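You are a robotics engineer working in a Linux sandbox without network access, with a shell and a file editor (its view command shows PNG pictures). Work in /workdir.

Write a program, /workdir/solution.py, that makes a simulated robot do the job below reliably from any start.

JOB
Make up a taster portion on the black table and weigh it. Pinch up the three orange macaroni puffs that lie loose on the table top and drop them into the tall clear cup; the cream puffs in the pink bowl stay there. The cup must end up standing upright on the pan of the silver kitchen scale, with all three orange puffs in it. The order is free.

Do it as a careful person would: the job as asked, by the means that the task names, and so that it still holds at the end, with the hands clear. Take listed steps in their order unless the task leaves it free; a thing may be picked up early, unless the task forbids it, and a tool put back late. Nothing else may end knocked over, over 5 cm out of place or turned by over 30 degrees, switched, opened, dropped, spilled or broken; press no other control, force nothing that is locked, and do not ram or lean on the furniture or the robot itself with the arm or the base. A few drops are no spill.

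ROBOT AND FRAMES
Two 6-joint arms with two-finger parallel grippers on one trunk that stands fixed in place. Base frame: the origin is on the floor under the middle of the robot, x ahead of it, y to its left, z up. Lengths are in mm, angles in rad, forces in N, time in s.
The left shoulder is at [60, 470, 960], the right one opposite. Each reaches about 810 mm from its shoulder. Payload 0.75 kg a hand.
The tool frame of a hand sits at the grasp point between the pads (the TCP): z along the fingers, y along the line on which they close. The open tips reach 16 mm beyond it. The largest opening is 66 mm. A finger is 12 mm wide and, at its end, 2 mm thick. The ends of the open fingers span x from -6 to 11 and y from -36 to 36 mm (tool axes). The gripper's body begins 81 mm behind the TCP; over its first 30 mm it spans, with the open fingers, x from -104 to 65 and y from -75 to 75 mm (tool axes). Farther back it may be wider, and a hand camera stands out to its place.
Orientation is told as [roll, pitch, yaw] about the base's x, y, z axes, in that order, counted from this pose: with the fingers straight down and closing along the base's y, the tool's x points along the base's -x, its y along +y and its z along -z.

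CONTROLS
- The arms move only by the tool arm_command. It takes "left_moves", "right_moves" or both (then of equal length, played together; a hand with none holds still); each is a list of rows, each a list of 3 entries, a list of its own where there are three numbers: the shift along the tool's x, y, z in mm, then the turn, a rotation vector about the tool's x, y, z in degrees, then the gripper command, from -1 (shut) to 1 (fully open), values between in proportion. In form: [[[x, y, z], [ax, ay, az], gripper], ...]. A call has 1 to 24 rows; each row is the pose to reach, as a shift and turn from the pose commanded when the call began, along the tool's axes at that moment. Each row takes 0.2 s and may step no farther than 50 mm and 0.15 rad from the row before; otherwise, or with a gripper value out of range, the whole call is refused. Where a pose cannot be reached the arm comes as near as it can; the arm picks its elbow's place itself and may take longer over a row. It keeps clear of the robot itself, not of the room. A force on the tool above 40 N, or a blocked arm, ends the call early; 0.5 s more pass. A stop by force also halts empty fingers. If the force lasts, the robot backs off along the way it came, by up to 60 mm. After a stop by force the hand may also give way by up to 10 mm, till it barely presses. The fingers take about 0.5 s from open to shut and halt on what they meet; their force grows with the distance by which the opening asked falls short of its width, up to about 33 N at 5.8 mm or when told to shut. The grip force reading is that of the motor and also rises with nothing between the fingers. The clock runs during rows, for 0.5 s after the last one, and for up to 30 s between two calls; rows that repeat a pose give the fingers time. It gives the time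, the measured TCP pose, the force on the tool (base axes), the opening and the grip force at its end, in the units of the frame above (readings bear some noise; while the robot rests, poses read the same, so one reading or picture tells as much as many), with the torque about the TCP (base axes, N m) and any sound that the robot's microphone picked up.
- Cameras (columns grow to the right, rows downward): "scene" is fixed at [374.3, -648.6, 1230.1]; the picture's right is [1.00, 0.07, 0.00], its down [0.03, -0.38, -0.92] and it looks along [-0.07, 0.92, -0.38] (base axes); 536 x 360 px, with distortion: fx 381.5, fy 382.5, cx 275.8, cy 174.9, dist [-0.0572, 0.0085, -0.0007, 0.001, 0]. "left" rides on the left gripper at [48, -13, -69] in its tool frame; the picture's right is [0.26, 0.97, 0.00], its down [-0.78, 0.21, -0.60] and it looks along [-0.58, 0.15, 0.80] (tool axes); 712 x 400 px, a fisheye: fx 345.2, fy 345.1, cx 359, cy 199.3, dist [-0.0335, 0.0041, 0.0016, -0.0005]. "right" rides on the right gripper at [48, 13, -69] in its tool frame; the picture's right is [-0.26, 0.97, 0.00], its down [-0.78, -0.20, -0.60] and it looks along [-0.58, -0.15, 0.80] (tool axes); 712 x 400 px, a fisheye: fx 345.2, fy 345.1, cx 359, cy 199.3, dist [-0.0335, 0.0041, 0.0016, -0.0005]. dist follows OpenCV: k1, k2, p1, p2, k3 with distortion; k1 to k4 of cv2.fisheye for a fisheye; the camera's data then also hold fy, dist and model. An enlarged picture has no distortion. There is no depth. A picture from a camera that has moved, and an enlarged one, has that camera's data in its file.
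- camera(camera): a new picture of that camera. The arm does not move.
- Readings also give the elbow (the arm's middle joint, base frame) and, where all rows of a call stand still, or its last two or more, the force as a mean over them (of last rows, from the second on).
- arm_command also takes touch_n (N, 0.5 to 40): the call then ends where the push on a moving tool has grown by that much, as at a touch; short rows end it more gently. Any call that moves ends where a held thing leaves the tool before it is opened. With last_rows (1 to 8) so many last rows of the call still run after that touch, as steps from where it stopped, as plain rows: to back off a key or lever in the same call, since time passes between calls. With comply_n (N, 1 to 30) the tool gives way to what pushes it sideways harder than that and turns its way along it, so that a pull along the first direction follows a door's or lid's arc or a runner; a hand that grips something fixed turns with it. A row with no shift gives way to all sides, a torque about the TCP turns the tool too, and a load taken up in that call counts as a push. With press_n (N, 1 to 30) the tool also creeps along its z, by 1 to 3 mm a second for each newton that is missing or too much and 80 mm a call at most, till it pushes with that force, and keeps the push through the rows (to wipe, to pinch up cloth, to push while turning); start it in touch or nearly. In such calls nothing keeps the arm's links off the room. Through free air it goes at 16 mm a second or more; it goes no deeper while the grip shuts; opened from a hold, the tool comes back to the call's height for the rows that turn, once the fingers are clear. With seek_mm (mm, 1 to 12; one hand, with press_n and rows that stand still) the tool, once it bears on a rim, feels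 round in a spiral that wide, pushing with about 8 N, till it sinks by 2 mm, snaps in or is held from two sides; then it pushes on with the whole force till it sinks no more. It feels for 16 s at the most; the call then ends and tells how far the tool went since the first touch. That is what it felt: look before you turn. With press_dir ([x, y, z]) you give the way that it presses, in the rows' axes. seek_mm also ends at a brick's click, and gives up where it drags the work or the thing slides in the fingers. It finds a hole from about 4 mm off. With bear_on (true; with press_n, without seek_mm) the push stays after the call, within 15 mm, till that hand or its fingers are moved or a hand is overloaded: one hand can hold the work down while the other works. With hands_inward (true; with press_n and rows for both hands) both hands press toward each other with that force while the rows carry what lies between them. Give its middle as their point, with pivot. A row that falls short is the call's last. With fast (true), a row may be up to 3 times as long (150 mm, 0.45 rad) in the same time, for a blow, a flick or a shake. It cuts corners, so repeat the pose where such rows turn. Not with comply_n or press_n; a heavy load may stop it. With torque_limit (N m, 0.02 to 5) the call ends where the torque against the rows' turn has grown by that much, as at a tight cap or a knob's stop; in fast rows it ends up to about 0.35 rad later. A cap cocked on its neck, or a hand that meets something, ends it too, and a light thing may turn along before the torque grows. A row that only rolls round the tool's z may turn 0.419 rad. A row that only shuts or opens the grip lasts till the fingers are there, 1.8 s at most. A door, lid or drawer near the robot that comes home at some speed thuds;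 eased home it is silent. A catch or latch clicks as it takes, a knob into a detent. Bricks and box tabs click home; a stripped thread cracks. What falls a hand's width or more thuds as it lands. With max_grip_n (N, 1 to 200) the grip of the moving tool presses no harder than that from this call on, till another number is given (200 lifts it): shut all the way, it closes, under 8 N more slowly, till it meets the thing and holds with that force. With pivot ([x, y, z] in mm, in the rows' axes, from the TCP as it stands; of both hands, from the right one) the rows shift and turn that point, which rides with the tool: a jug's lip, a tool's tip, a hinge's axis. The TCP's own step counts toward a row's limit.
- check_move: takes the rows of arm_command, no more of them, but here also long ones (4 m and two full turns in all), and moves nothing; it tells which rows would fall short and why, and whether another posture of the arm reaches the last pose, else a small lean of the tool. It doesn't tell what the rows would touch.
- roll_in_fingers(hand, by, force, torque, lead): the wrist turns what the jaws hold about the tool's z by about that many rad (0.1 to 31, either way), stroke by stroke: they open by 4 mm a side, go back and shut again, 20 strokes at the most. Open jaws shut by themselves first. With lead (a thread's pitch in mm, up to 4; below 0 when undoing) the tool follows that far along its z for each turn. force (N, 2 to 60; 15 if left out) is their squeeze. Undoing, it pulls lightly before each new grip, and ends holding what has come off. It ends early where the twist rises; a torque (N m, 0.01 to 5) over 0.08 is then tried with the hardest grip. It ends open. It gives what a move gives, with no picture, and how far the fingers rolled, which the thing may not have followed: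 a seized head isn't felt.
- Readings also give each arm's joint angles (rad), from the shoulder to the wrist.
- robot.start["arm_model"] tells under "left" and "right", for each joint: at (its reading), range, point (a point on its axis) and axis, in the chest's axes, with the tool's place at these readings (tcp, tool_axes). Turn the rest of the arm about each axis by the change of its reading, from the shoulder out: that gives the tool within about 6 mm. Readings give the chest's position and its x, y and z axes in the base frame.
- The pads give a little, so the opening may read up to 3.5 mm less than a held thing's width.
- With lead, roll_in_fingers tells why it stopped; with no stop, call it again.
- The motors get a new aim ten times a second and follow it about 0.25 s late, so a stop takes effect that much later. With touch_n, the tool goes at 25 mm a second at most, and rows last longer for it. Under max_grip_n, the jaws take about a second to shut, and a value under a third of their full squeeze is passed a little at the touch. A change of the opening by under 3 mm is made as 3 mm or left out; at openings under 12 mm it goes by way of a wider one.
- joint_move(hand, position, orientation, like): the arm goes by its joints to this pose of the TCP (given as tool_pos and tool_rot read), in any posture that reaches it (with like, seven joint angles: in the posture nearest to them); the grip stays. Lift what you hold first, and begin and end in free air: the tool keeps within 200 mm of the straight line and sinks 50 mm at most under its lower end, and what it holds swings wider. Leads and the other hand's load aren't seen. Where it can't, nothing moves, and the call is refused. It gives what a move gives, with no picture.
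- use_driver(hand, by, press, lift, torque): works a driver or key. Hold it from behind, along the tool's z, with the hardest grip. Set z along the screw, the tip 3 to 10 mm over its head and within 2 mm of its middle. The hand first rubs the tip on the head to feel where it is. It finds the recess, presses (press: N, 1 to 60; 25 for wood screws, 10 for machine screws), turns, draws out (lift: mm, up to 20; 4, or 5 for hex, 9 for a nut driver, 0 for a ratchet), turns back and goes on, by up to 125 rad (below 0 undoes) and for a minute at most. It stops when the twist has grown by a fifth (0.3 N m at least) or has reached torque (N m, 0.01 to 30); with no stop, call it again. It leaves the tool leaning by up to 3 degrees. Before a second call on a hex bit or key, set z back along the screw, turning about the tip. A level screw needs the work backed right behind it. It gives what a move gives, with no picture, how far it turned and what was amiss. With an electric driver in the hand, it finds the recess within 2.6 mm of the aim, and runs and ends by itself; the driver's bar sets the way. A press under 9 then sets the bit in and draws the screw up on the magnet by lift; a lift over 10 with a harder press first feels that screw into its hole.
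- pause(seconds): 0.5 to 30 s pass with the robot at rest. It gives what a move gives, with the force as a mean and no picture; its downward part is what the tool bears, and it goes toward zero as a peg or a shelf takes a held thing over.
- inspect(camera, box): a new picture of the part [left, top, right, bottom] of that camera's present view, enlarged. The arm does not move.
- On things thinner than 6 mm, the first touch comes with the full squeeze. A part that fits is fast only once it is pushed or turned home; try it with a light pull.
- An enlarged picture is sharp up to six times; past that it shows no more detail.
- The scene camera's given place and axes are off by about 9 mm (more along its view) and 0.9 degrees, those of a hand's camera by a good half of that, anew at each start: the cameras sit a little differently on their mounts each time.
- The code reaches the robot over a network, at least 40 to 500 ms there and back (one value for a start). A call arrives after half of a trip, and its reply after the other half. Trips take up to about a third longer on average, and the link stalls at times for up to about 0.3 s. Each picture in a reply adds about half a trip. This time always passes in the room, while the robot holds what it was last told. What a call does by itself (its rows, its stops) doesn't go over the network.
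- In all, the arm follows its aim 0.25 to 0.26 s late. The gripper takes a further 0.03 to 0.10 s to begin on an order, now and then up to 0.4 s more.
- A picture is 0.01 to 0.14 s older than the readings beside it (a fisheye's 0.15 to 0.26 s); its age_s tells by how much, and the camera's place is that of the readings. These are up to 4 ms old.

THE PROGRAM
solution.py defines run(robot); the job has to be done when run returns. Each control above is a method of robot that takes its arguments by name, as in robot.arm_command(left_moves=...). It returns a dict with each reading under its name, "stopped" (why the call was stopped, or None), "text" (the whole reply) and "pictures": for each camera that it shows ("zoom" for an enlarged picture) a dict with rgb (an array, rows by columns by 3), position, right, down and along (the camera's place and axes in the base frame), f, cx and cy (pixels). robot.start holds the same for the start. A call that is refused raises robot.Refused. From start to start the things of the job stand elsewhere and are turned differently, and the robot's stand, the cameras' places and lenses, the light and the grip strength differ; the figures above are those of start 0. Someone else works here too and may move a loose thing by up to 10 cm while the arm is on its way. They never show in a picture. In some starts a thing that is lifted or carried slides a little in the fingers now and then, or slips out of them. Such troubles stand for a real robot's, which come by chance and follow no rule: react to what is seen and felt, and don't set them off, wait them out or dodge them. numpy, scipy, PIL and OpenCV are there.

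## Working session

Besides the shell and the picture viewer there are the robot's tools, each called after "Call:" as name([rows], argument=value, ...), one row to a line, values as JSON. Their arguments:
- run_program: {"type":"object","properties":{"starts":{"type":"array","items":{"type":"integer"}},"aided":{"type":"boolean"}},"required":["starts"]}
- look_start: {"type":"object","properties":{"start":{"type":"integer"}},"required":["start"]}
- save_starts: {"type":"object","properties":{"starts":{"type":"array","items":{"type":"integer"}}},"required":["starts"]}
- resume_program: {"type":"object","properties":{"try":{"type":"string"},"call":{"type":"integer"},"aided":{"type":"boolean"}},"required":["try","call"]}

Start 0 reads:
clock: 0.0
left_tool_pos: [317.8, 156.5, 1056.5]
left_tool_rot: [0.009, 0.007, 0.0]
left_ft_force: [0.2, -0.3, 0.4]
left_ft_torque: [0.0, -0.02, 0.01]
left_grip_width: 66.1
left_gripper_force: 0.1
left_joint angles: [0.883, 0.168, 0.0, 1.368, 0.0, 1.618, 0.881]
left_elbow: [129.0, 386.2, 1246.2]
right_tool_pos: [263.5, -120.5, 1085.4]
right_tool_rot: [-0.012, 0.007, 0.002]
right_ft_force: [0.1, 0.3, 0.0]
right_ft_torque: [0.02, -0.05, -0.01]
right_grip_width: 66.1
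right_gripper_force: 0.0
right_joint angles: [1.044, 0.171, 0.0, 1.267, 0.0, 1.717, 1.04]
right_elbow: [115.1, -375.1, 1245.2]
chest position: [0.1, 0.0, 960.0]
chest axes: [[1.0, 0.0, 0.0], [0.0, 1.0, 0.0], [0.0, 0.0, 1.0]]
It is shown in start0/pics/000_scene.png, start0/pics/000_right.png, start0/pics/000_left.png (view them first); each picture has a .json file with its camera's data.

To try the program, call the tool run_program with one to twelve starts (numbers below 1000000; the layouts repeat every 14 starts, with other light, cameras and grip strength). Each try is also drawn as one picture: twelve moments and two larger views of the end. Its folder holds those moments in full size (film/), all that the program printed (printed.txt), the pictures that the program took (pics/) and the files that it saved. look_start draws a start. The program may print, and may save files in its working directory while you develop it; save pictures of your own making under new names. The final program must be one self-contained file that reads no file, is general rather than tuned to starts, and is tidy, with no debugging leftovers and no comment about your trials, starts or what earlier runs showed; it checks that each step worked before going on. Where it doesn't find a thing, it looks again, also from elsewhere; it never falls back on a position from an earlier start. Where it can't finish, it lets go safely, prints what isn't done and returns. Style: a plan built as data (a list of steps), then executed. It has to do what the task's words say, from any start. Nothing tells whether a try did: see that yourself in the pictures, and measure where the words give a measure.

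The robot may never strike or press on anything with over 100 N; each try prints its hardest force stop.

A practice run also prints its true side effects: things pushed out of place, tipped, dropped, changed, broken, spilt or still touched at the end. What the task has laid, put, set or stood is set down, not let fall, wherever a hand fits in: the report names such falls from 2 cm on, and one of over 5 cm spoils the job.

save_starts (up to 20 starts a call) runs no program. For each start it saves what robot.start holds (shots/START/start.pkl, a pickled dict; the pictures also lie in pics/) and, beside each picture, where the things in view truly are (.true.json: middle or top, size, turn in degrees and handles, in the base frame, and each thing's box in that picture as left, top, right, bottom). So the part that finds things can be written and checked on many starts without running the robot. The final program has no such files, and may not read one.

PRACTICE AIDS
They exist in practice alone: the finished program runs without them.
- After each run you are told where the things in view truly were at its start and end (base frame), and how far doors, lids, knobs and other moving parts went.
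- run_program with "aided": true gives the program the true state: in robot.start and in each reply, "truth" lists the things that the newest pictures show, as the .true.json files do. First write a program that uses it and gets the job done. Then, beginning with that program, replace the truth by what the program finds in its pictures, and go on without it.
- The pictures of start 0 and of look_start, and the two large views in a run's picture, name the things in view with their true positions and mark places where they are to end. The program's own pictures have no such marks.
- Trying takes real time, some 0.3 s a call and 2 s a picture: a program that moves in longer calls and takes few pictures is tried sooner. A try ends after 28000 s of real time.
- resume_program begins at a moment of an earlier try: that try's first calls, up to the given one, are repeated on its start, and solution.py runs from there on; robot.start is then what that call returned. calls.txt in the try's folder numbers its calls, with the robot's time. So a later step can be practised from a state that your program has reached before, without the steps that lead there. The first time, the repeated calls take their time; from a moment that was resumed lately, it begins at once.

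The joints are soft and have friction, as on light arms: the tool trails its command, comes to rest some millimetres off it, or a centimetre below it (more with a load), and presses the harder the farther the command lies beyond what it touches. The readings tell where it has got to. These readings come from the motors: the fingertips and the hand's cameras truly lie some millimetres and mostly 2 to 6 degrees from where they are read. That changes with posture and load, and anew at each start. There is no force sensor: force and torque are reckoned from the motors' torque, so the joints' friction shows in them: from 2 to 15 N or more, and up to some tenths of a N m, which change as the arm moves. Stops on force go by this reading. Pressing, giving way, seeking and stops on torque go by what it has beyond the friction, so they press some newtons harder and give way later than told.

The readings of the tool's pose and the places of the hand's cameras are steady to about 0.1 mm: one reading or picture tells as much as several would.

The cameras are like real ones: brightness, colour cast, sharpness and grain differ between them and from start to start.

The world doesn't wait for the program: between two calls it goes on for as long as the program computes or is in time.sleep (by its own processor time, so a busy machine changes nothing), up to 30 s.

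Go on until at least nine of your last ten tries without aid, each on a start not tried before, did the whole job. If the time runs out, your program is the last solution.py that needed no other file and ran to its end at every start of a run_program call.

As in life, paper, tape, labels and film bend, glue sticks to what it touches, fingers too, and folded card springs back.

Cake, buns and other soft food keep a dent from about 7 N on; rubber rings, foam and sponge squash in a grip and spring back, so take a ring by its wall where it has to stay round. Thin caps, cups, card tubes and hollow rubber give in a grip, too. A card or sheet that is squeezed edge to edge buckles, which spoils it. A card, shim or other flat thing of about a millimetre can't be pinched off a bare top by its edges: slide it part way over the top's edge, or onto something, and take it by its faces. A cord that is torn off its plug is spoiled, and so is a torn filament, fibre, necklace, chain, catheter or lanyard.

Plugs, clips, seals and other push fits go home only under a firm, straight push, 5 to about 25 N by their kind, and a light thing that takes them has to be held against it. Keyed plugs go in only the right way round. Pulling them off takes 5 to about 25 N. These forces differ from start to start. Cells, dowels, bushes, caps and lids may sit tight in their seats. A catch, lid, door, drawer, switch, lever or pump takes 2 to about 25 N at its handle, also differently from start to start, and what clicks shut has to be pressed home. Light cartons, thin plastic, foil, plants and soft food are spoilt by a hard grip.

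```bash
cd /workdir; ls -laR . | head -50; cat start0/pics/*.json; nproc; free -g; python3 -c "import cv2,scipy,numpy,sys;print(cv2.__version__,scipy.__version__,numpy.__version__,sys.version)"; pip list 2>/dev/null
```

```text
.:
total 16
drwxr-xr-x  4 agent agent 4096 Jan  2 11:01 .
drwxr-xr-x 22 root  root  4096 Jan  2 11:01 ..
drwxr-xr-x  2 agent agent 4096 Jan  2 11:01 pics
drwxr-xr-x  3 agent agent 4096 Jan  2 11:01 start0

./pics:
total 8
drwxr-xr-x 2 agent agent 4096 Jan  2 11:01 .
drwxr-xr-x 4 agent agent 4096 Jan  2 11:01 ..

./start0:
total 12
drwxr-xr-x 3 agent agent 4096 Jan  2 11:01 .
drwxr-xr-x 4 agent agent 4096 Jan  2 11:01 ..
drwxr-xr-x 2 agent agent 4096 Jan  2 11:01 pics

./start0/pics:
total 1196
drwxr-xr-x 2 agent agent   4096 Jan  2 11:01 .
drwxr-xr-x 3 agent agent   4096 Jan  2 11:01 ..
-rw-r--r-- 1 agent agent    271 Jan  1  1970 000_left.json
-rw-r--r-- 1 agent agent 447237 Jan  1  1970 000_left.png
-rw-r--r-- 1 agent agent    273 Jan  1  1970 000_right.json
-rw-r--r-- 1 agent agent 458983 Jan  1  1970 000_right.png
-rw-r--r-- 1 agent agent    274 Jan  1  1970 000_scene.json
-rw-r--r-- 1 agent agent 290092 Jan  1  1970 000_scene.png
{"position": [270.0, 144.1, 1125.0], "right": [-0.2557, 0.9667, 0.0103], "down": [0.7809, 0.2002, 0.5918], "along": [0.57, 0.1594, -0.8061], "f": 345.2, "cx": 359.0, "cy": 199.3, "fy": 345.1, "dist": [-0.0335, 0.0041, 0.0016, -0.0005], "model": "fisheye", "age_s": 0.175}{"position": [216.6, -107.7, 1157.0], "right": [0.254, 0.9671, -0.0145], "down": [0.7809, -0.1962, 0.593], "along": [0.5707, -0.1619, -0.805], "f": 345.2, "cx": 359.0, "cy": 199.3, "fy": 345.1, "dist": [-0.0335, 0.0041, 0.0016, -0.0005], "model": "fisheye", "age_s": 0.182}{"position": [374.3, -648.6, 1230.1], "right": [0.9974, 0.0719, 0.0], "down": [0.0276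, -0.3826, -0.9235], "along": [-0.0664, 0.9211, -0.3835], "f": 381.5, "cx": 275.8, "cy": 174.9, "fy": 382.5, "dist": [-0.0572, 0.0085, -0.0007, 0.001, 0], "model": "radial", "age_s": 0.065}2
               total        used        free      shared  buff/cache   available
Mem:               3           0           3           0           0           3
Swap:              0           0           0
4.12.0 1.16.1 2.3.5 3.13.15 (main, Aug  5 2026, 12:25:43) [GCC 15.3.0]
```

View /workdir/start0/pics/000_scene.png

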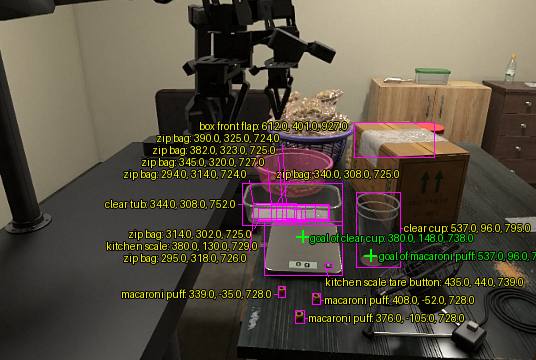

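View /workdir/start0/pics/000_right.png

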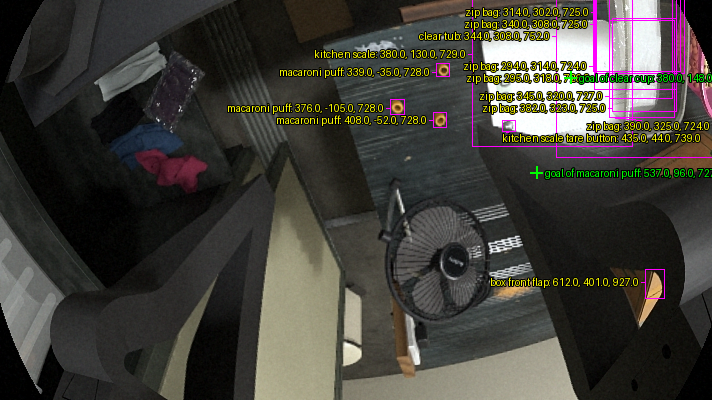

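View /workdir/start0/pics/000_left.png

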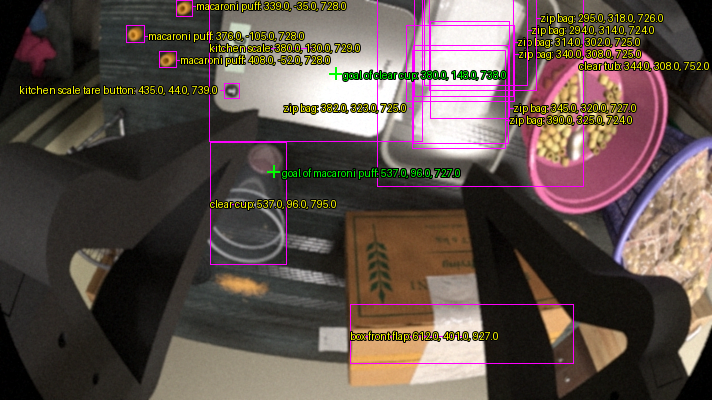

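Call:
save_starts(starts=[0,1,2,3,4,5,6,7,8,9,10,11,12,13,14,15,16,17,18,19])

```text
shots/0: start.pkl, pics/000_scene.true.json, pics/000_right.true.json, pics/000_left.true.json
shots/1: start.pkl, pics/000_scene.true.json, pics/000_right.true.json, pics/000_left.true.json
shots/2: start.pkl, pics/000_scene.true.json, pics/000_right.true.json, pics/000_left.true.json
shots/3: start.pkl, pics/000_scene.true.json, pics/000_right.true.json, pics/000_left.true.json
shots/4: start.pkl, pics/000_scene.true.json, pics/000_right.true.json, pics/000_left.true.json
shots/5: start.pkl, pics/000_scene.true.json, pics/000_right.true.json, pics/000_left.true.json
shots/6: start.pkl, pics/000_scene.true.json, pics/000_right.true.json, pics/000_left.true.json
shots/7: start.pkl, pics/000_scene.true.json, pics/000_right.true.json, pics/000_left.true.json
shots/8: start.pkl, pics/000_scene.true.json, pics/000_right.true.json, pics/000_left.true.json
shots/9: start.pkl, pics/000_scene.true.json, pics/000_right.true.json, pics/000_left.true.json
shots/10: start.pkl, pics/000_scene.true.json, pics/000_right.true.json, pics/000_left.true.json
shots/11: start.pkl, pics/000_scene.true.json, pics/000_right.true.json, pics/000_left.true.json
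shots/12: start.pkl, pics/000_scene.true.json, pics/000_right.true.json, pics/000_left.true.json
shots/13: start.pkl, pics/000_scene.true.json, pics/000_right.true.json, pics/000_left.true.json
shots/14: start.pkl, pics/000_scene.true.json, pics/000_right.true.json, pics/000_left.true.json
shots/15: start.pkl, pics/000_scene.true.json, pics/000_right.true.json, pics/000_left.true.json
shots/16: start.pkl, pics/000_scene.true.json, pics/000_right.true.json, pics/000_left.true.json
shots/17: start.pkl, pics/000_scene.true.json, pics/000_right.true.json, pics/000_left.true.json
shots/18: start.pkl, pics/000_scene.true.json, pics/000_right.true.json, pics/000_left.true.json
shots/19: start.pkl, pics/000_scene.true.json, pics/000_right.true.json, pics/000_left.true.json
```

```bash
cd /workdir; ls -la shots/0 shots/0/pics; cat shots/0/pics/000_scene.true.json; echo; python3 -c "
import pickle
s=pickle.load(open('shots/0/start.pkl','rb'))
for k,v in s.items():
    if k=='pictures':
        for c,p in v.items(): print(c,{kk:(vv.shape if kk=='rgb' else vv) for kk,vv in p.items()})
    else: print(k,':',v)
"
```

```text
shots/0:
total 2252
drwxr-xr-x  3 agent agent    4096 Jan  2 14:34 .
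drwxr-xr-x 22 agent agent    4096 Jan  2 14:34 ..
drwxr-xr-x  2 agent agent    4096 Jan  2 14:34 pics
-rw-r--r--  1 agent agent 2292635 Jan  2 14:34 start.pkl

shots/0/pics:
total 1192
drwxr-xr-x 2 agent agent   4096 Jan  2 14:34 .
drwxr-xr-x 3 agent agent   4096 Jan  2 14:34 ..
-rw-r--r-- 1 agent agent    271 Jan  1  1970 000_left.json
-rw-r--r-- 1 agent agent 443184 Jan  1  1970 000_left.png
-rw-r--r-- 1 agent agent   3024 Jan  1  1970 000_left.true.json
-rw-r--r-- 1 agent agent    273 Jan  1  1970 000_right.json
-rw-r--r-- 1 agent agent 460958 Jan  1  1970 000_right.png
-rw-r--r-- 1 agent agent   2999 Jan  1  1970 000_right.true.json
-rw-r--r-- 1 agent agent    274 Jan  1  1970 000_scene.json
-rw-r--r-- 1 agent agent 278526 Jan  1  1970 000_scene.png
-rw-r--r-- 1 agent agent   3040 Jan  1  1970 000_scene.true.json
{"time_s": 0.0, "things": [{"name": "macaroni puff", "centre": [376.0, -105.0, 728.0], "size": [15.0, 15.0, 16.0], "yaw": 100.0, "tilt": 0, "foot_top_z": [720.0, 736.0], "box": [295, 310, 304, 323]}, {"name": "clear cup", "centre": [537.0, 96.0, 795.0], "size": [87.0, 85.0, 150.0], "yaw": 55.0, "tilt": 0, "foot_top_z": [720.0, 870.0], "box": [356, 192, 400, 267]}, {"name": "macaroni puff", "centre": [408.0, -52.0, 728.0], "size": [15.0, 15.0, 16.0], "yaw": -98.0, "tilt": 0, "foot_top_z": [720.0, 736.0], "box": [312, 293, 320, 304]}, {"name": "macaroni puff", "centre": [339.0, -35.0, 728.0], "size": [15.0, 15.0, 16.0], "yaw": -12.0, "tilt": 0, "foot_top_z": [720.0, 736.0], "box": [278, 286, 285, 297]}, {"name": "kitchen scale pan", "top": [380.0, 148.0, 738.0], "size": [146.0, 140.0], "yaw": 0.0}, {"name": "kitchen scale", "centre": [380.0, 130.0, 729.0], "size": [170.0, 220.0, 18.0], "yaw": 0.0, "tilt": 0, "foot_top_z": [720.0, 738.0], "box": [264, 221, 342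, 275]}, {"name": "clear tub", "centre": [344.0, 308.0, 752.0], "size": [145.0, 256.0, 64.0], "yaw": -89.0, "tilt": 0, "foot_top_z": [720.0, 784.0], "box": [242, 183, 342, 225]}, {"name": "kitchen scale tare button", "centre": [435.0, 44.0, 739.0], "handles": [[435.0, 44.0, 741.0]], "moves": "slides", "axis": [0.0, 0.0, -1.0], "now": -0.0, "shut_open": [0.0, 2.0], "box": [325, 263, 332, 268]}, {"name": "zip bag", "centre": [340.0, 308.0, 725.0], "corners": [[383.0, 249.0, 724.0], [377.0, 371.0, 724.0], [297.0, 366.0, 724.0], [304.0, 245.0, 727.0]], "top_z": 727.0, "box": [276, 204, 305, 222]}, {"name": "zip bag", "centre": [314.0, 302.0, 725.0], "corners": [[378.0, 267.0, 724.0], [372.0, 346.0, 725.0], [250.0, 336.0, 726.0], [256.0, 258.0, 725.0]], "top_z": 727.0, "box": [258, 208, 301, 221]}, {"name": "zip bag", "centre": [294.0, 314.0, 724.0], "corners": [[355.0, 273.0, 724.0], [356.0, 353.0, 724.0], [234.0, 354.0, 726.0], [233.0, 276.0, 724.0]], "top_z": 727.0, "box": [253, 205, 294, 220]}, {"name": "zip bag", "centre": [295.0, 318.0, 726.0], "corners": [[358.0, 355.0, 726.0], [236.0, 360.0, 730.0], [232.0, 281.0, 726.0], [354.0, 275.0, 726.0]], "top_z": 730.0, "box": [253, 203, 296, 218]}, {"name": "zip bag", "centre": [345.0, 320.0, 727.0], "corners": [[415.0, 299.0, 728.0], [392.0, 375.0, 724.0], [275.0, 340.0, 726.0], [298.0, 264.0, 725.0]], "top_z": 730.0, "box": [271, 204, 315, 220]}, {"name": "zip bag", "centre": [382.0, 323.0, 725.0], "corners": [[448.0, 353.0, 727.0], [328.0, 371.0, 725.0], [317.0, 292.0, 725.0], [437.0, 275.0, 728.0]], "top_z": 729.0, "box": [282, 204, 328, 220]}, {"name": "zip bag", "centre": [390.0, 325.0, 724.0], "corners": [[453.0, 362.0, 724.0], [331.0, 367.0, 724.0], [328.0, 288.0, 725.0], [450.0, 283.0, 725.0]], "top_z": 727.0, "box":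 [286, 205, 329, 219]}, {"name": "box front flap", "centre": [612.0, 401.0, 927.0], "handles": [[652.0, 410.0, 928.0]], "moves": "turns", "axis": [0.23, -0.97, 0.0], "pivot": [567.0, 390.0, 927.0], "now": -0.0, "shut_open": [0.0, 170.0], "box": [354, 122, 434, 157]}]}
stopped : None
text : clock: 0.0
left_tool_pos: [317.8, 156.5, 1056.5]
left_tool_rot: [0.009, 0.007, 0.0]
left_ft_force: [0.2, -0.3, 0.4]
left_ft_torque: [0.0, -0.02, 0.01]
left_grip_width: 66.1
left_gripper_force: 0.1
left_joint angles: [0.883, 0.168, 0.0, 1.368, 0.0, 1.618, 0.881]
left_elbow: [129.0, 386.2, 1246.2]
right_tool_pos: [263.5, -120.5, 1085.4]
right_tool_rot: [-0.012, 0.007, 0.002]
right_ft_force: [0.1, 0.3, 0.0]
right_ft_torque: [0.02, -0.05, -0.01]
right_grip_width: 66.1
right_gripper_force: 0.0
right_joint angles: [1.044, 0.171, 0.0, 1.267, 0.0, 1.717, 1.04]
right_elbow: [115.1, -375.1, 1245.2]
chest position: [0.1, 0.0, 960.0]
chest axes: [[1.0, 0.0, 0.0], [0.0, 1.0, 0.0], [0.0, 0.0, 1.0]]
clock : 0.0
left_tool_pos : [317.8, 156.5, 1056.5]
left_tool_rot : [0.009, 0.007, 0.0]
left_ft_force : [0.2, -0.3, 0.4]
left_ft_torque : [0.0, -0.02, 0.01]
left_grip_width : 66.1
left_gripper_force : 0.1
left_joint angles : [0.883, 0.168, 0.0, 1.368, 0.0, 1.618, 0.881]
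left_elbow : [129.0, 386.2, 1246.2]
right_tool_pos : [263.5, -120.5, 1085.4]
right_tool_rot : [-0.012, 0.007, 0.002]
right_ft_force : [0.1, 0.3, 0.0]
right_ft_torque : [0.02, -0.05, -0.01]
right_grip_width : 66.1
right_gripper_force : 0.0
right_joint angles : [1.044, 0.171, 0.0, 1.267, 0.0, 1.717, 1.04]
right_elbow : [115.1, -375.1, 1245.2]
chest position : [0.1, 0.0, 960.0]
chest axes : [[1.0, 0.0, 0.0], [0.0, 1.0, 0.0], [0.0, 0.0, 1.0]]
scene {'position': array([ 374.3, -648.6, 1230.1]), 'right': array([0.9974, 0.0719, 0.    ]), 'down': array([ 0.0276, -0.3826, -0.9235]), 'along': array([-0.0664,  0.9211, -0.3835]), 'f': 381.5, 'cx': 275.8, 'cy': 174.9, 'fy': 382.5, 'dist': array([-0.0572,  0.0085, -0.0007,  0.001 ,  0.    ]), 'model': 'radial', 'age_s': 0.065, 'rgb': (360, 536, 3)}
right {'position': array([ 216.6, -107.7, 1157. ]), 'right': array([ 0.254 ,  0.9671, -0.0145]), 'down': array([ 0.7809, -0.1962,  0.593 ]), 'along': array([ 0.5707, -0.1619, -0.805 ]), 'f': 345.2, 'cx': 359.0, 'cy': 199.3, 'fy': 345.1, 'dist': array([-0.0335,  0.0041,  0.0016, -0.0005]), 'model': 'fisheye', 'age_s': 0.182, 'rgb': (400, 712, 3)}
left {'position': array([ 270. ,  144.1, 1125. ]), 'right': array([-0.2557,  0.9667,  0.0103]), 'down': array([0.7809, 0.2002, 0.5918]), 'along': array([ 0.57  ,  0.1594, -0.8061]), 'f': 345.2, 'cx': 359.0, 'cy': 199.3, 'fy': 345.1, 'dist': array([-0.0335,  0.0041,  0.0016, -0.0005]), 'model': 'fisheye', 'age_s': 0.175, 'rgb': (400, 712, 3)}
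arm_model : {'left': {'at': [0.88226, 0.1672, 0.0, 1.36921, 0.0007, 1.6174, 0.88157], 'range': [[-3.05433, 3.05433], [-1.81514, 1.22173], [0.0, 0.0], [0.03491, 3.10669], [-3.05433, 3.05433], [-1.8326, 2.19911], [-3.05433, 3.05433]], 'point': [[60.0, 470.0, -48.1], [60.0, 470.0, 0.0], [60.0, 470.0, 0.0], [129.0, 386.1, 285.9], [256.0, 231.8, 292.8], [319.5, 154.6, 296.3], [318.7, 155.5, 191.5]], 'axis': [[0.0, 0.0, -1.0], [0.7722, 0.6354, 0.0], [0.0, 0.0, 0.0], [0.7722, 0.6354, 0.0], [-0.635, 0.7717, -0.0345], [0.7722, 0.6354, -0.0007], [0.0083, -0.0088, 0.9999]], 'slides': [False, False, False, False, False, False, False], 'tcp': [317.9, 156.4, 96.5], 'tool_axes': [[-1.0, 0.0, 0.0075], [0.0, 1.0, 0.0088], [-0.0075, 0.0088, -0.9999]]}, 'right': {'at': [1.04336, 0.17157, 0.0, 1.26711, 0.0007, 1.71758, 1.04022], 'range': [[-3.05433, 3.05433], [-1.81514, 1.22173], [0.0, 0.0], [0.03491, 3.10669], [-3.05433, 3.05433], [-1.8326, 2.19911], [-3.05433, 3.05433]], 'point': [[60.0, -470.0, -48.0], [60.0, -470.0, 0.0], [60.0, -470.0, 0.0], [115.3, -375.0, 285.4], [215.1, -203.7, 311.8], [265.0, -118.1, 325.0], [264.2, -119.4, 220.2]], 'axis': [[0.0, 0.0, 1.0], [-0.8641, 0.5034, 0.0], [0.0, 0.0, 0.0], [-0.8641, 0.5034, 0.0], [0.499, 0.8565, 0.1318], [-0.8641, 0.5033, 0.0006], [-0.0079, -0.0124, -0.9999]], 'slides': [False, False, False, False, False, False, False], 'tcp': [263.5, -120.6, 125.2], 'tool_axes': [[-1.0, -0.0024, 0.0072], [-0.0025, 0.9999, -0.0123], [-0.0071, -0.0124, -0.9999]]}}
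```

```bash
cd /workdir; cat > tools_list.py <<'E'
import json,pickle,sys,numpy as np
for s in map(int,sys.argv[1:]):
    d=pickle.load(open(f'shots/{s}/start.pkl','rb'))
    T={}
    seen=[]
    for c in ['scene','left','right']:
        t=json.load(open(f'shots/{s}/pics/000_{c}.true.json'))['things']
        for x in t:
            k=(x['name'],tuple(x.get('centre',x.get('top'))))
            if k not in seen and x['name']!='zip bag': seen.append(k); T.setdefault(x['name'],[]).append(x)
    print('==',s,'L',d['left_tool_pos'],d['left_tool_rot'],'R',d['right_tool_pos'],d['right_tool_rot'],'cam',d['pictures']['scene']['position'],d['pictures']['scene']['along'],d['pictures']['scene']['f'],d['chest position'])
    for n,l in T.items():
        print('   ',n,[(x.get('centre',x.get('top')),x.get('size'),x.get('yaw'),x.get('tilt')) for x in l])
E
python3 tools_list.py $(seq 0 19)
python3 - <<'E'
from PIL import Image
for c,(w,h) in dict(scene=(536,360),left=(712,400),right=(712,400)).items():
    for g in range(2):
        n=3 if c=='scene' else 2
        ids=list(range(g*9,g*9+9)) if c=='scene' else list(range(g*8,g*8+8))
        M=Image.new('RGB',(w*n,h*((len(ids)+n-1)//n)))
        for i,s in enumerate(ids):
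            M.paste(Image.open(f'shots/{s}/pics/000_{c}.png'),(w*(i%n),h*(i//n)))
        M.save(f'/tmp/m_{c}{g}.png')
E
```

```text
== 0 L [317.8, 156.5, 1056.5] [0.009, 0.007, 0.0] R [263.5, -120.5, 1085.4] [-0.012, 0.007, 0.002] cam [ 374.3 -648.6 1230.1] [-0.0664  0.9211 -0.3835] 381.5 [0.1, 0.0, 960.0]
    macaroni puff [([376.0, -105.0, 728.0], [15.0, 15.0, 16.0], 100.0, 0), ([408.0, -52.0, 728.0], [15.0, 15.0, 16.0], -98.0, 0), ([339.0, -35.0, 728.0], [15.0, 15.0, 16.0], -12.0, 0)]
    clear cup [([537.0, 96.0, 795.0], [87.0, 85.0, 150.0], 55.0, 0)]
    kitchen scale pan [([380.0, 148.0, 738.0], [146.0, 140.0], 0.0, None)]
    kitchen scale [([380.0, 130.0, 729.0], [170.0, 220.0, 18.0], 0.0, 0)]
    clear tub [([344.0, 308.0, 752.0], [145.0, 256.0, 64.0], -89.0, 0)]
    kitchen scale tare button [([435.0, 44.0, 739.0], None, None, None)]
    box front flap [([612.0, 401.0, 927.0], None, None, None)]
== 1 L [275.7, 91.9, 1055.4] [0.012, 0.005, 0.0] R [316.4, -159.1, 1088.0] [-0.01, 0.008, 0.002] cam [ 111.5 -710.2 1173.7] [ 0.2856  0.9127 -0.2922] 410.4 [0.0, -0.1, 959.7]
    macaroni puff [([310.0, -98.0, 728.0], [15.0, 15.0, 16.0], 179.0, 0), ([425.0, -95.0, 728.0], [15.0, 15.0, 16.0], -138.0, 0), ([343.0, -130.0, 728.0], [15.0, 15.0, 16.0], -137.0, 0)]
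    clear cup [([596.0, 88.0, 795.0], [87.0, 85.0, 150.0], -53.0, 0)]
    kitchen scale pan [([380.0, 98.0, 738.0], [146.0, 140.0], 0.0, None)]
    kitchen scale [([380.0, 80.0, 729.0], [170.0, 220.0, 18.0], 0.0, 0)]
    clear tub [([344.0, 258.0, 752.0], [145.0, 256.0, 64.0], -89.0, 0)]
    kitchen scale tare button [([435.0, -6.0, 739.0], None, None, None)]
    fan rotor [([577.0, -141.0, 825.0], None, None, None)]
    fan head [([579.0, -143.0, 822.0], None, None, None)]
== 2 L [274.8, 93.5, 1082.9] [0.012, 0.007, 0.0] R [301.9, -185.6, 1109.7] [-0.009, 0.007, 0.0] cam [ 506.5 -780.3 1136.5] [-0.2112  0.9428 -0.258 ] 398.0 [-0.2, -0.1, 959.9]
    macaroni puff [([302.0, -120.0, 728.0], [15.0, 15.0, 16.0], 147.0, 0), ([336.0, -163.0, 728.0], [15.0, 15.0, 16.0], 11.0, 0), ([447.0, -182.0, 728.0], [15.0, 15.0, 16.0], -177.0, 0)]
    clear cup [([598.0, 115.0, 795.0], [87.0, 85.0, 150.0], -88.0, 0)]
    kitchen scale pan [([380.0, 98.0, 738.0], [146.0, 140.0], 0.0, None)]
    kitchen scale [([380.0, 80.0, 729.0], [170.0, 220.0, 18.0], 0.0, 0)]
    clear tub [([344.0, 258.0, 752.0], [145.0, 256.0, 64.0], -89.0, 0)]
    kitchen scale tare button [([435.0, -6.0, 739.0], None, None, None)]
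    fan rotor [([577.0, -141.0, 825.0], None, None, None)]
    fan head [([579.0, -143.0, 822.0], None, None, None)]
== 3 L [316.4, 159.8, 1056.7] [0.011, 0.005, -0.002] R [266.0, -117.2, 1095.4] [-0.012, 0.005, 0.0] cam [ 372.3 -683.7 1174. ] [-0.046   0.9482 -0.3142] 379.9 [-0.1, 0.2, 959.9]
    macaroni puff [([369.0, -108.0, 728.0], [15.0, 15.0, 16.0], -148.0, 0), ([444.0, -123.0, 728.0], [15.0, 15.0, 16.0], 100.0, 0), ([361.0, -9.0, 728.0], [15.0, 15.0, 16.0], 142.0, 0)]
    clear cup [([575.0, 89.0, 795.0], [87.0, 85.0, 150.0], -3.0, 0)]
    kitchen scale pan [([380.0, 148.0, 738.0], [146.0, 140.0], 0.0, None)]
    kitchen scale [([380.0, 130.0, 729.0], [170.0, 220.0, 18.0], 0.0, 0)]
    clear tub [([344.0, 308.0, 752.0], [145.0, 256.0, 64.0], -89.0, 0)]
    kitchen scale tare button [([435.0, 44.0, 739.0], None, None, None)]
    box front flap [([612.0, 401.0, 927.0], None, None, None)]
== 4 L [345.0, 236.7, 1057.1] [0.005, 0.007, 0.0] R [284.7, -56.0, 1054.6] [-0.014, 0.007, 0.002] cam [ 996.7 -323.9 1253.1] [-0.7958  0.4671 -0.3853] 434.7 [0.0, -0.1, 960.0]
    macaroni puff [([355.0, -144.0, 728.0], [15.0, 15.0, 16.0], 93.0, 0), ([307.0, -17.0, 728.0], [15.0, 15.0, 16.0], -160.0, 0), ([498.0, 54.0, 728.0], [15.0, 15.0, 16.0], 86.0, 0)]
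    clear cup [([587.0, 158.0, 795.0], [87.0, 85.0, 150.0], -12.0, 0)]
    kitchen scale pan [([380.0, 148.0, 738.0], [146.0, 140.0], 0.0, None)]
    clear tub [([344.0, 308.0, 752.0], [145.0, 256.0, 64.0], -89.0, 0)]
    box front flap [([612.0, 401.0, 927.0], None, None, None)]
    kitchen scale [([380.0, 130.0, 729.0], [170.0, 220.0, 18.0], 0.0, 0)]
    glove pack [([633.0, 403.0, 922.0], None, None, None)]
== 5 L [318.3, 154.9, 1056.6] [0.007, 0.009, -0.002] R [270.4, -106.1, 1099.3] [-0.01, 0.004, -0.002] cam [ -67.5 -490.4 1256.4] [ 0.5124  0.7432 -0.4303] 450.2 [-0.0, -0.2, 960.1]
    macaroni puff [([456.0, -38.0, 728.0], [15.0, 15.0, 16.0], -139.0, 0), ([365.0, -16.0, 728.0], [15.0, 15.0, 16.0], -7.0, 0), ([407.0, -108.0, 728.0], [15.0, 15.0, 16.0], -87.0, 0)]
    clear cup [([573.0, 118.0, 795.0], [87.0, 85.0, 150.0], 132.0, 0)]
    kitchen scale pan [([380.0, 148.0, 738.0], [146.0, 140.0], 0.0, None)]
    kitchen scale [([380.0, 130.0, 729.0], [170.0, 220.0, 18.0], 0.0, 0)]
    clear tub [([345.0, 308.0, 752.0], [145.0, 256.0, 64.0], -89.0, 0)]
    kitchen scale tare button [([435.0, 44.0, 739.0], None, None, None)]
    box front flap [([612.0, 401.0, 927.0], None, None, None)]
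== 6 L [264.0, 121.9, 1108.6] [0.01, 0.005, 0.0] R [363.2, -208.3, 1056.5] [-0.009, 0.009, 0.0] cam [1023.9   39.2 1237.4] [-0.924  -0.1007 -0.369 ] 443.6 [0.3, 0.0, 959.9]
    macaroni puff [([335.0, -168.0, 728.0], [15.0, 15.0, 16.0], 9.0, 0), ([289.0, -124.0, 728.0], [15.0, 15.0, 16.0], 8.0, 0), ([323.0, -70.0, 728.0], [15.0, 15.0, 16.0], 157.0, 0)]
    clear cup [([528.0, 55.0, 795.0], [87.0, 85.0, 150.0], 0.0, 0)]
    kitchen scale pan [([380.0, 98.0, 738.0], [146.0, 140.0], 0.0, None)]
    fan rotor [([577.0, -141.0, 825.0], None, None, None)]
    fan head [([579.0, -143.0, 822.0], None, None, None)]
    kitchen scale tare button [([435.0, -6.0, 739.0], None, None, None)]
    kitchen scale [([380.0, 80.0, 729.0], [170.0, 220.0, 18.0], 0.0, 0)]
    clear tub [([344.0, 258.0, 752.0], [145.0, 256.0, 64.0], -89.0, 0)]
    desk fan [([607.0, -171.0, 777.0], [208.0, 152.0, 114.0], -136.0, 0)]
== 7 L [280.2, 76.1, 1086.4] [0.014, 0.007, -0.002] R [305.9, -178.7, 1110.8] [-0.009, 0.007, 0.002] cam [ 569.4 -438.9 1553.1] [-0.2718  0.5334 -0.801 ] 454.1 [0.0, -0.0, 960.1]
    macaroni puff [([412.0, -122.0, 728.0], [15.0, 15.0, 16.0], 83.0, 0), ([380.0, -192.0, 728.0], [15.0, 15.0, 16.0], 176.0, 0), ([387.0, -58.0, 728.0], [15.0, 15.0, 16.0], -15.0, 0)]
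    clear cup [([546.0, 87.0, 795.0], [87.0, 85.0, 150.0], 79.0, 0)]
    kitchen scale pan [([380.0, 98.0, 738.0], [146.0, 140.0], 0.0, None)]
    kitchen scale [([380.0, 80.0, 729.0], [170.0, 220.0, 18.0], 0.0, 0)]
    kitchen scale tare button [([435.0, -6.0, 739.0], None, None, None)]
    fan rotor [([577.0, -141.0, 825.0], None, None, None)]
    fan head [([579.0, -143.0, 822.0], None, None, None)]
    clear tub [([344.0, 258.0, 752.0], [145.0, 256.0, 64.0], -89.0, 0)]
== 8 L [312.0, 167.4, 1056.2] [0.009, 0.009, -0.002] R [329.6, -128.9, 1056.1] [-0.009, 0.007, 0.0] cam [1139.2  110.2 1145.1] [-0.9733 -0.0842 -0.2136] 416.2 [-0.1, 0.0, 960.0]
    macaroni puff [([326.0, -129.0, 728.0], [15.0, 15.0, 16.0], 140.0, 0), ([283.0, -22.0, 728.0], [15.0, 15.0, 16.0], -70.0, 0), ([444.0, -40.0, 728.0], [15.0, 15.0, 16.0], -83.0, 0)]
    clear cup [([637.0, 70.0, 795.0], [87.0, 85.0, 150.0], 12.0, 0)]
    kitchen scale pan [([380.0, 148.0, 738.0], [146.0, 140.0], 0.0, None)]
    kitchen scale [([380.0, 130.0, 729.0], [170.0, 220.0, 18.0], 0.0, 0)]
    fan rotor [([577.0, -91.0, 825.0], None, None, None)]
    fan head [([579.0, -93.0, 822.0], None, None, None)]
    clear tub [([345.0, 308.0, 752.0], [145.0, 256.0, 64.0], -89.0, 0)]
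    kitchen scale tare button [([435.0, 44.0, 739.0], None, None, None)]
== 9 L [267.1, 115.3, 1095.1] [0.009, 0.004, 0.0] R [280.7, -72.6, 1054.8] [-0.012, 0.007, 0.0] cam [ 546.6  729.  1263. ] [-0.1993 -0.8939 -0.4015] 435.8 [0.1, 0.1, 960.0]
    macaroni puff [([459.0, -101.0, 728.0], [15.0, 15.0, 16.0], -59.0, 0), ([384.0, -111.0, 728.0], [15.0, 15.0, 16.0], 49.0, 0), ([433.0, -2.0, 728.0], [15.0, 15.0, 16.0], -116.0, 0)]
    clear cup [([598.0, 115.0, 795.0], [87.0, 85.0, 150.0], -176.0, 0)]
    kitchen scale pan [([430.0, 148.0, 738.0], [146.0, 140.0], 0.0, None)]
    kitchen scale tare button [([485.0, 44.0, 739.0], None, None, None)]
    kitchen scale [([430.0, 130.0, 729.0], [170.0, 220.0, 18.0], 0.0, 0)]
    fan rotor [([627.0, -91.0, 825.0], None, None, None)]
    fan head [([629.0, -93.0, 822.0], None, None, None)]
    clear tub [([395.0, 308.0, 752.0], [145.0, 256.0, 64.0], -89.0, 0)]
== 10 L [306.1, 178.8, 1110.3] [0.008, 0.009, -0.002] R [274.6, -94.1, 1083.5] [-0.014, 0.007, 0.0] cam [-127.7 -513.4 1241.6] [ 0.5545  0.7171 -0.4222] 429.4 [-0.1, -0.1, 959.9]
    macaroni puff [([301.0, -136.0, 728.0], [15.0, 15.0, 16.0], 117.0, 0), ([418.0, -118.0, 728.0], [15.0, 15.0, 16.0], 117.0, 0), ([440.0, -5.0, 728.0], [15.0, 15.0, 16.0], 158.0, 0)]
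    clear cup [([541.0, 103.0, 795.0], [87.0, 85.0, 150.0], -33.0, 0)]
    kitchen scale pan [([380.0, 148.0, 738.0], [146.0, 140.0], 0.0, None)]
    kitchen scale [([380.0, 130.0, 729.0], [170.0, 220.0, 18.0], 0.0, 0)]
    clear tub [([345.0, 308.0, 752.0], [145.0, 256.0, 64.0], -89.0, 0)]
    fan rotor [([577.0, -91.0, 825.0], None, None, None)]
    fan head [([579.0, -93.0, 822.0], None, None, None)]
    kitchen scale tare button [([435.0, 44.0, 739.0], None, None, None)]
== 11 L [292.3, 200.2, 1124.3] [0.007, 0.007, 0.0] R [276.1, -87.7, 1083.6] [-0.012, 0.005, 0.001] cam [1017.5 -165.1 1223.5] [-0.8782  0.2945 -0.3767] 389.2 [0.1, 0.2, 959.7]
    macaroni puff [([449.0, -16.0, 728.0], [15.0, 15.0, 16.0], 125.0, 0), ([294.0, -88.0, 728.0], [15.0, 15.0, 16.0], -140.0, 0), ([501.0, 47.0, 728.0], [15.0, 15.0, 16.0], -32.0, 0)]
    clear cup [([536.0, 152.0, 795.0], [87.0, 85.0, 150.0], -122.0, 0)]
    kitchen scale pan [([380.0, 148.0, 738.0], [146.0, 140.0], 0.0, None)]
    fan rotor [([577.0, -91.0, 825.0], None, None, None)]
    kitchen scale tare button [([435.0, 44.0, 739.0], None, None, None)]
    fan head [([579.0, -93.0, 822.0], None, None, None)]
    clear tub [([344.0, 308.0, 752.0], [145.0, 256.0, 64.0], -89.0, 0)]
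    kitchen scale [([380.0, 130.0, 729.0], [170.0, 220.0, 18.0], 0.0, 0)]
    box front flap [([612.0, 401.0, 927.0], None, None, None)]
== 12 L [317.1, 159.1, 1056.4] [0.011, 0.007, 0.0] R [277.0, -86.6, 1055.3] [-0.014, 0.007, 0.0] cam [ 242.4  836.6 1217.2] [ 0.1809 -0.9286 -0.3239] 437.6 [-0.0, -0.2, 960.0]
    macaroni puff [([311.0, -83.0, 728.0], [15.0, 15.0, 16.0], -65.0, 0), ([349.0, -91.0, 728.0], [15.0, 15.0, 16.0], -179.0, 0), ([449.0, 7.0, 728.0], [15.0, 15.0, 16.0], 166.0, 0)]
    clear cup [([662.0, 149.0, 795.0], [87.0, 85.0, 150.0], 136.0, 0)]
    kitchen scale pan [([380.0, 198.0, 738.0], [146.0, 140.0], 0.0, None)]
    kitchen scale [([380.0, 180.0, 729.0], [170.0, 220.0, 18.0], 0.0, 0)]
    kitchen scale tare button [([435.0, 94.0, 739.0], None, None, None)]
    clear tub [([345.0, 358.0, 752.0], [145.0, 256.0, 64.0], -89.0, 0)]
    fan rotor [([577.0, -41.0, 825.0], None, None, None)]
    fan head [([579.0, -43.0, 822.0], None, None, None)]
== 13 L [282.1, 68.8, 1055.3] [0.012, 0.005, -0.001] R [313.7, -165.0, 1115.9] [-0.009, 0.009, 0.0] cam [ 592.5  682.2 1190. ] [-0.3192 -0.8994 -0.2985] 421.1 [0.1, 0.0, 960.0]
    macaroni puff [([357.0, -85.0, 728.0], [15.0, 15.0, 16.0], -120.0, 0), ([308.0, -127.0, 728.0], [15.0, 15.0, 16.0], 119.0, 0), ([329.0, -161.0, 728.0], [15.0, 15.0, 16.0], 47.0, 0)]
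    clear cup [([559.0, 36.0, 795.0], [87.0, 85.0, 150.0], 19.0, 0)]
    kitchen scale pan [([380.0, 98.0, 738.0], [146.0, 140.0], 0.0, None)]
    kitchen scale [([380.0, 80.0, 729.0], [170.0, 220.0, 18.0], 0.0, 0)]
    kitchen scale tare button [([435.0, -6.0, 739.0], None, None, None)]
    clear tub [([344.0, 258.0, 752.0], [145.0, 256.0, 64.0], -89.0, 0)]
    fan rotor [([577.0, -141.0, 825.0], None, None, None)]
    fan head [([579.0, -143.0, 822.0], None, None, None)]
== 14 L [328.8, 132.2, 1056.2] [0.008, 0.007, -0.002] R [273.9, -94.7, 1055.2] [-0.013, 0.007, 0.004] cam [ 274.2 -665.1 1164.6] [ 0.0629  0.9515 -0.301 ] 382.8 [0.2, 0.2, 959.9]
    macaroni puff [([376.0, -105.0, 728.0], [15.0, 15.0, 16.0], 100.0, 0), ([408.0, -52.0, 728.0], [15.0, 15.0, 16.0], -98.0, 0), ([339.0, -35.0, 728.0], [15.0, 15.0, 16.0], -12.0, 0)]
    clear cup [([537.0, 96.0, 795.0], [87.0, 85.0, 150.0], 55.0, 0)]
    kitchen scale pan [([380.0, 148.0, 738.0], [146.0, 140.0], 0.0, None)]
    kitchen scale [([380.0, 130.0, 729.0], [170.0, 220.0, 18.0], 0.0, 0)]
    kitchen scale tare button [([435.0, 44.0, 739.0], None, None, None)]
    clear tub [([345.0, 308.0, 752.0], [145.0, 256.0, 64.0], -89.0, 0)]
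    fan rotor [([577.0, -91.0, 825.0], None, None, None)]
    fan head [([579.0, -93.0, 822.0], None, None, None)]
== 15 L [333.4, 121.4, 1055.1] [0.012, 0.009, 0.0] R [307.5, -176.0, 1084.5] [-0.009, 0.005, 0.002] cam [ 304.8 -734.7 1249.9] [ 0.0289  0.9263 -0.3758] 411.2 [0.1, -0.0, 959.9]
    macaroni puff [([310.0, -98.0, 728.0], [15.0, 15.0, 16.0], 179.0, 0), ([425.0, -95.0, 728.0], [15.0, 15.0, 16.0], -138.0, 0), ([343.0, -130.0, 728.0], [15.0, 15.0, 16.0], -137.0, 0)]
    clear cup [([596.0, 88.0, 795.0], [87.0, 85.0, 150.0], -53.0, 0)]
    kitchen scale pan [([380.0, 98.0, 738.0], [146.0, 140.0], 0.0, None)]
    kitchen scale [([380.0, 80.0, 729.0], [170.0, 220.0, 18.0], 0.0, 0)]
    clear tub [([345.0, 258.0, 752.0], [145.0, 256.0, 64.0], -89.0, 0)]
    kitchen scale tare button [([435.0, -6.0, 739.0], None, None, None)]
    fan rotor [([577.0, -141.0, 825.0], None, None, None)]
== 16 L [280.3, 76.3, 1055.0] [0.014, 0.007, 0.0] R [328.3, -132.0, 1055.1] [-0.011, 0.009, -0.002] cam [1020.1 -344.7 1252.3] [-0.7891  0.4649 -0.4015] 411.7 [0.2, 0.0, 959.8]
    macaroni puff [([302.0, -120.0, 728.0], [15.0, 15.0, 16.0], 147.0, 0), ([336.0, -163.0, 728.0], [15.0, 15.0, 16.0], 11.0, 0), ([447.0, -182.0, 728.0], [15.0, 15.0, 16.0], -177.0, 0)]
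    clear cup [([598.0, 115.0, 795.0], [87.0, 85.0, 150.0], -88.0, 0)]
    kitchen scale pan [([380.0, 98.0, 738.0], [146.0, 140.0], 0.0, None)]
    kitchen scale [([380.0, 80.0, 729.0], [170.0, 220.0, 18.0], 0.0, 0)]
    fan rotor [([577.0, -141.0, 825.0], None, None, None)]
    fan head [([579.0, -143.0, 822.0], None, None, None)]
    kitchen scale tare button [([435.0, -6.0, 739.0], None, None, None)]
    clear tub [([344.0, 258.0, 752.0], [145.0, 256.0, 64.0], -89.0, 0)]
== 17 L [263.4, 122.8, 1113.9] [0.01, 0.005, 0.0] R [277.1, -87.1, 1076.2] [-0.012, 0.005, 0.002] cam [ 303.  -686.  1155.5] [ 0.0452  0.9562 -0.2891] 384.4 [-0.0, 0.1, 959.9]
    macaroni puff [([369.0, -108.0, 728.0], [15.0, 15.0, 16.0], -148.0, 0), ([444.0, -123.0, 728.0], [15.0, 15.0, 16.0], 100.0, 0), ([361.0, -9.0, 728.0], [15.0, 15.0, 16.0], 142.0, 0)]
    clear cup [([575.0, 89.0, 795.0], [87.0, 85.0, 150.0], -3.0, 0)]
    kitchen scale pan [([380.0, 148.0, 738.0], [146.0, 140.0], 0.0, None)]
    fan rotor [([577.0, -91.0, 825.0], None, None, None)]
    kitchen scale [([380.0, 130.0, 729.0], [170.0, 220.0, 18.0], 0.0, 0)]
    kitchen scale tare button [([435.0, 44.0, 739.0], None, None, None)]
    fan head [([579.0, -93.0, 822.0], None, None, None)]
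    clear tub [([344.0, 308.0, 752.0], [145.0, 256.0, 64.0], -89.0, 0)]
== 18 L [298.5, 191.6, 1095.4] [0.009, 0.005, 0.0] R [275.4, -92.8, 1055.2] [-0.012, 0.007, 0.0] cam [ 965.  -300.5 1357.9] [-0.7371  0.431  -0.5205] 466.4 [-0.0, -0.0, 960.0]
    macaroni puff [([355.0, -144.0, 728.0], [15.0, 15.0, 16.0], 93.0, 0), ([307.0, -17.0, 728.0], [15.0, 15.0, 16.0], -160.0, 0), ([498.0, 54.0, 728.0], [15.0, 15.0, 16.0], 86.0, 0)]
    clear cup [([587.0, 158.0, 795.0], [87.0, 85.0, 150.0], -12.0, 0)]
    kitchen scale pan [([380.0, 148.0, 738.0], [146.0, 140.0], 0.0, None)]
    clear tub [([345.0, 308.0, 752.0], [145.0, 256.0, 64.0], -89.0, 0)]
    kitchen scale [([380.0, 130.0, 729.0], [170.0, 220.0, 18.0], 0.0, 0)]
    kitchen scale tare button [([435.0, 44.0, 739.0], None, None, None)]
    fan rotor [([577.0, -91.0, 825.0], None, None, None)]
    fan head [([579.0, -93.0, 822.0], None, None, None)]
== 19 L [360.8, 211.4, 1056.3] [0.007, 0.01, 0.0] R [332.7, -121.8, 1055.9] [-0.01, 0.005, 0.0] cam [ 845.4 -290.  1449.9] [-0.5903  0.4646 -0.6601] 459.9 [0.1, 0.0, 960.0]
    macaroni puff [([456.0, -38.0, 728.0], [15.0, 15.0, 16.0], -139.0, 0), ([365.0, -16.0, 728.0], [15.0, 15.0, 16.0], -7.0, 0), ([407.0, -108.0, 728.0], [15.0, 15.0, 16.0], -87.0, 0)]
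    clear cup [([573.0, 118.0, 795.0], [87.0, 85.0, 150.0], 132.0, 0)]
    kitchen scale pan [([380.0, 148.0, 738.0], [146.0, 140.0], 0.0, None)]
    clear tub [([344.0, 308.0, 752.0], [145.0, 256.0, 64.0], -89.0, 0)]
    fan rotor [([577.0, -91.0, 825.0], None, None, None)]
    kitchen scale [([380.0, 130.0, 729.0], [170.0, 220.0, 18.0], 0.0, 0)]
    fan head [([579.0, -93.0, 822.0], None, None, None)]
    box front flap [([612.0, 401.0, 927.0], None, None, None)]
```

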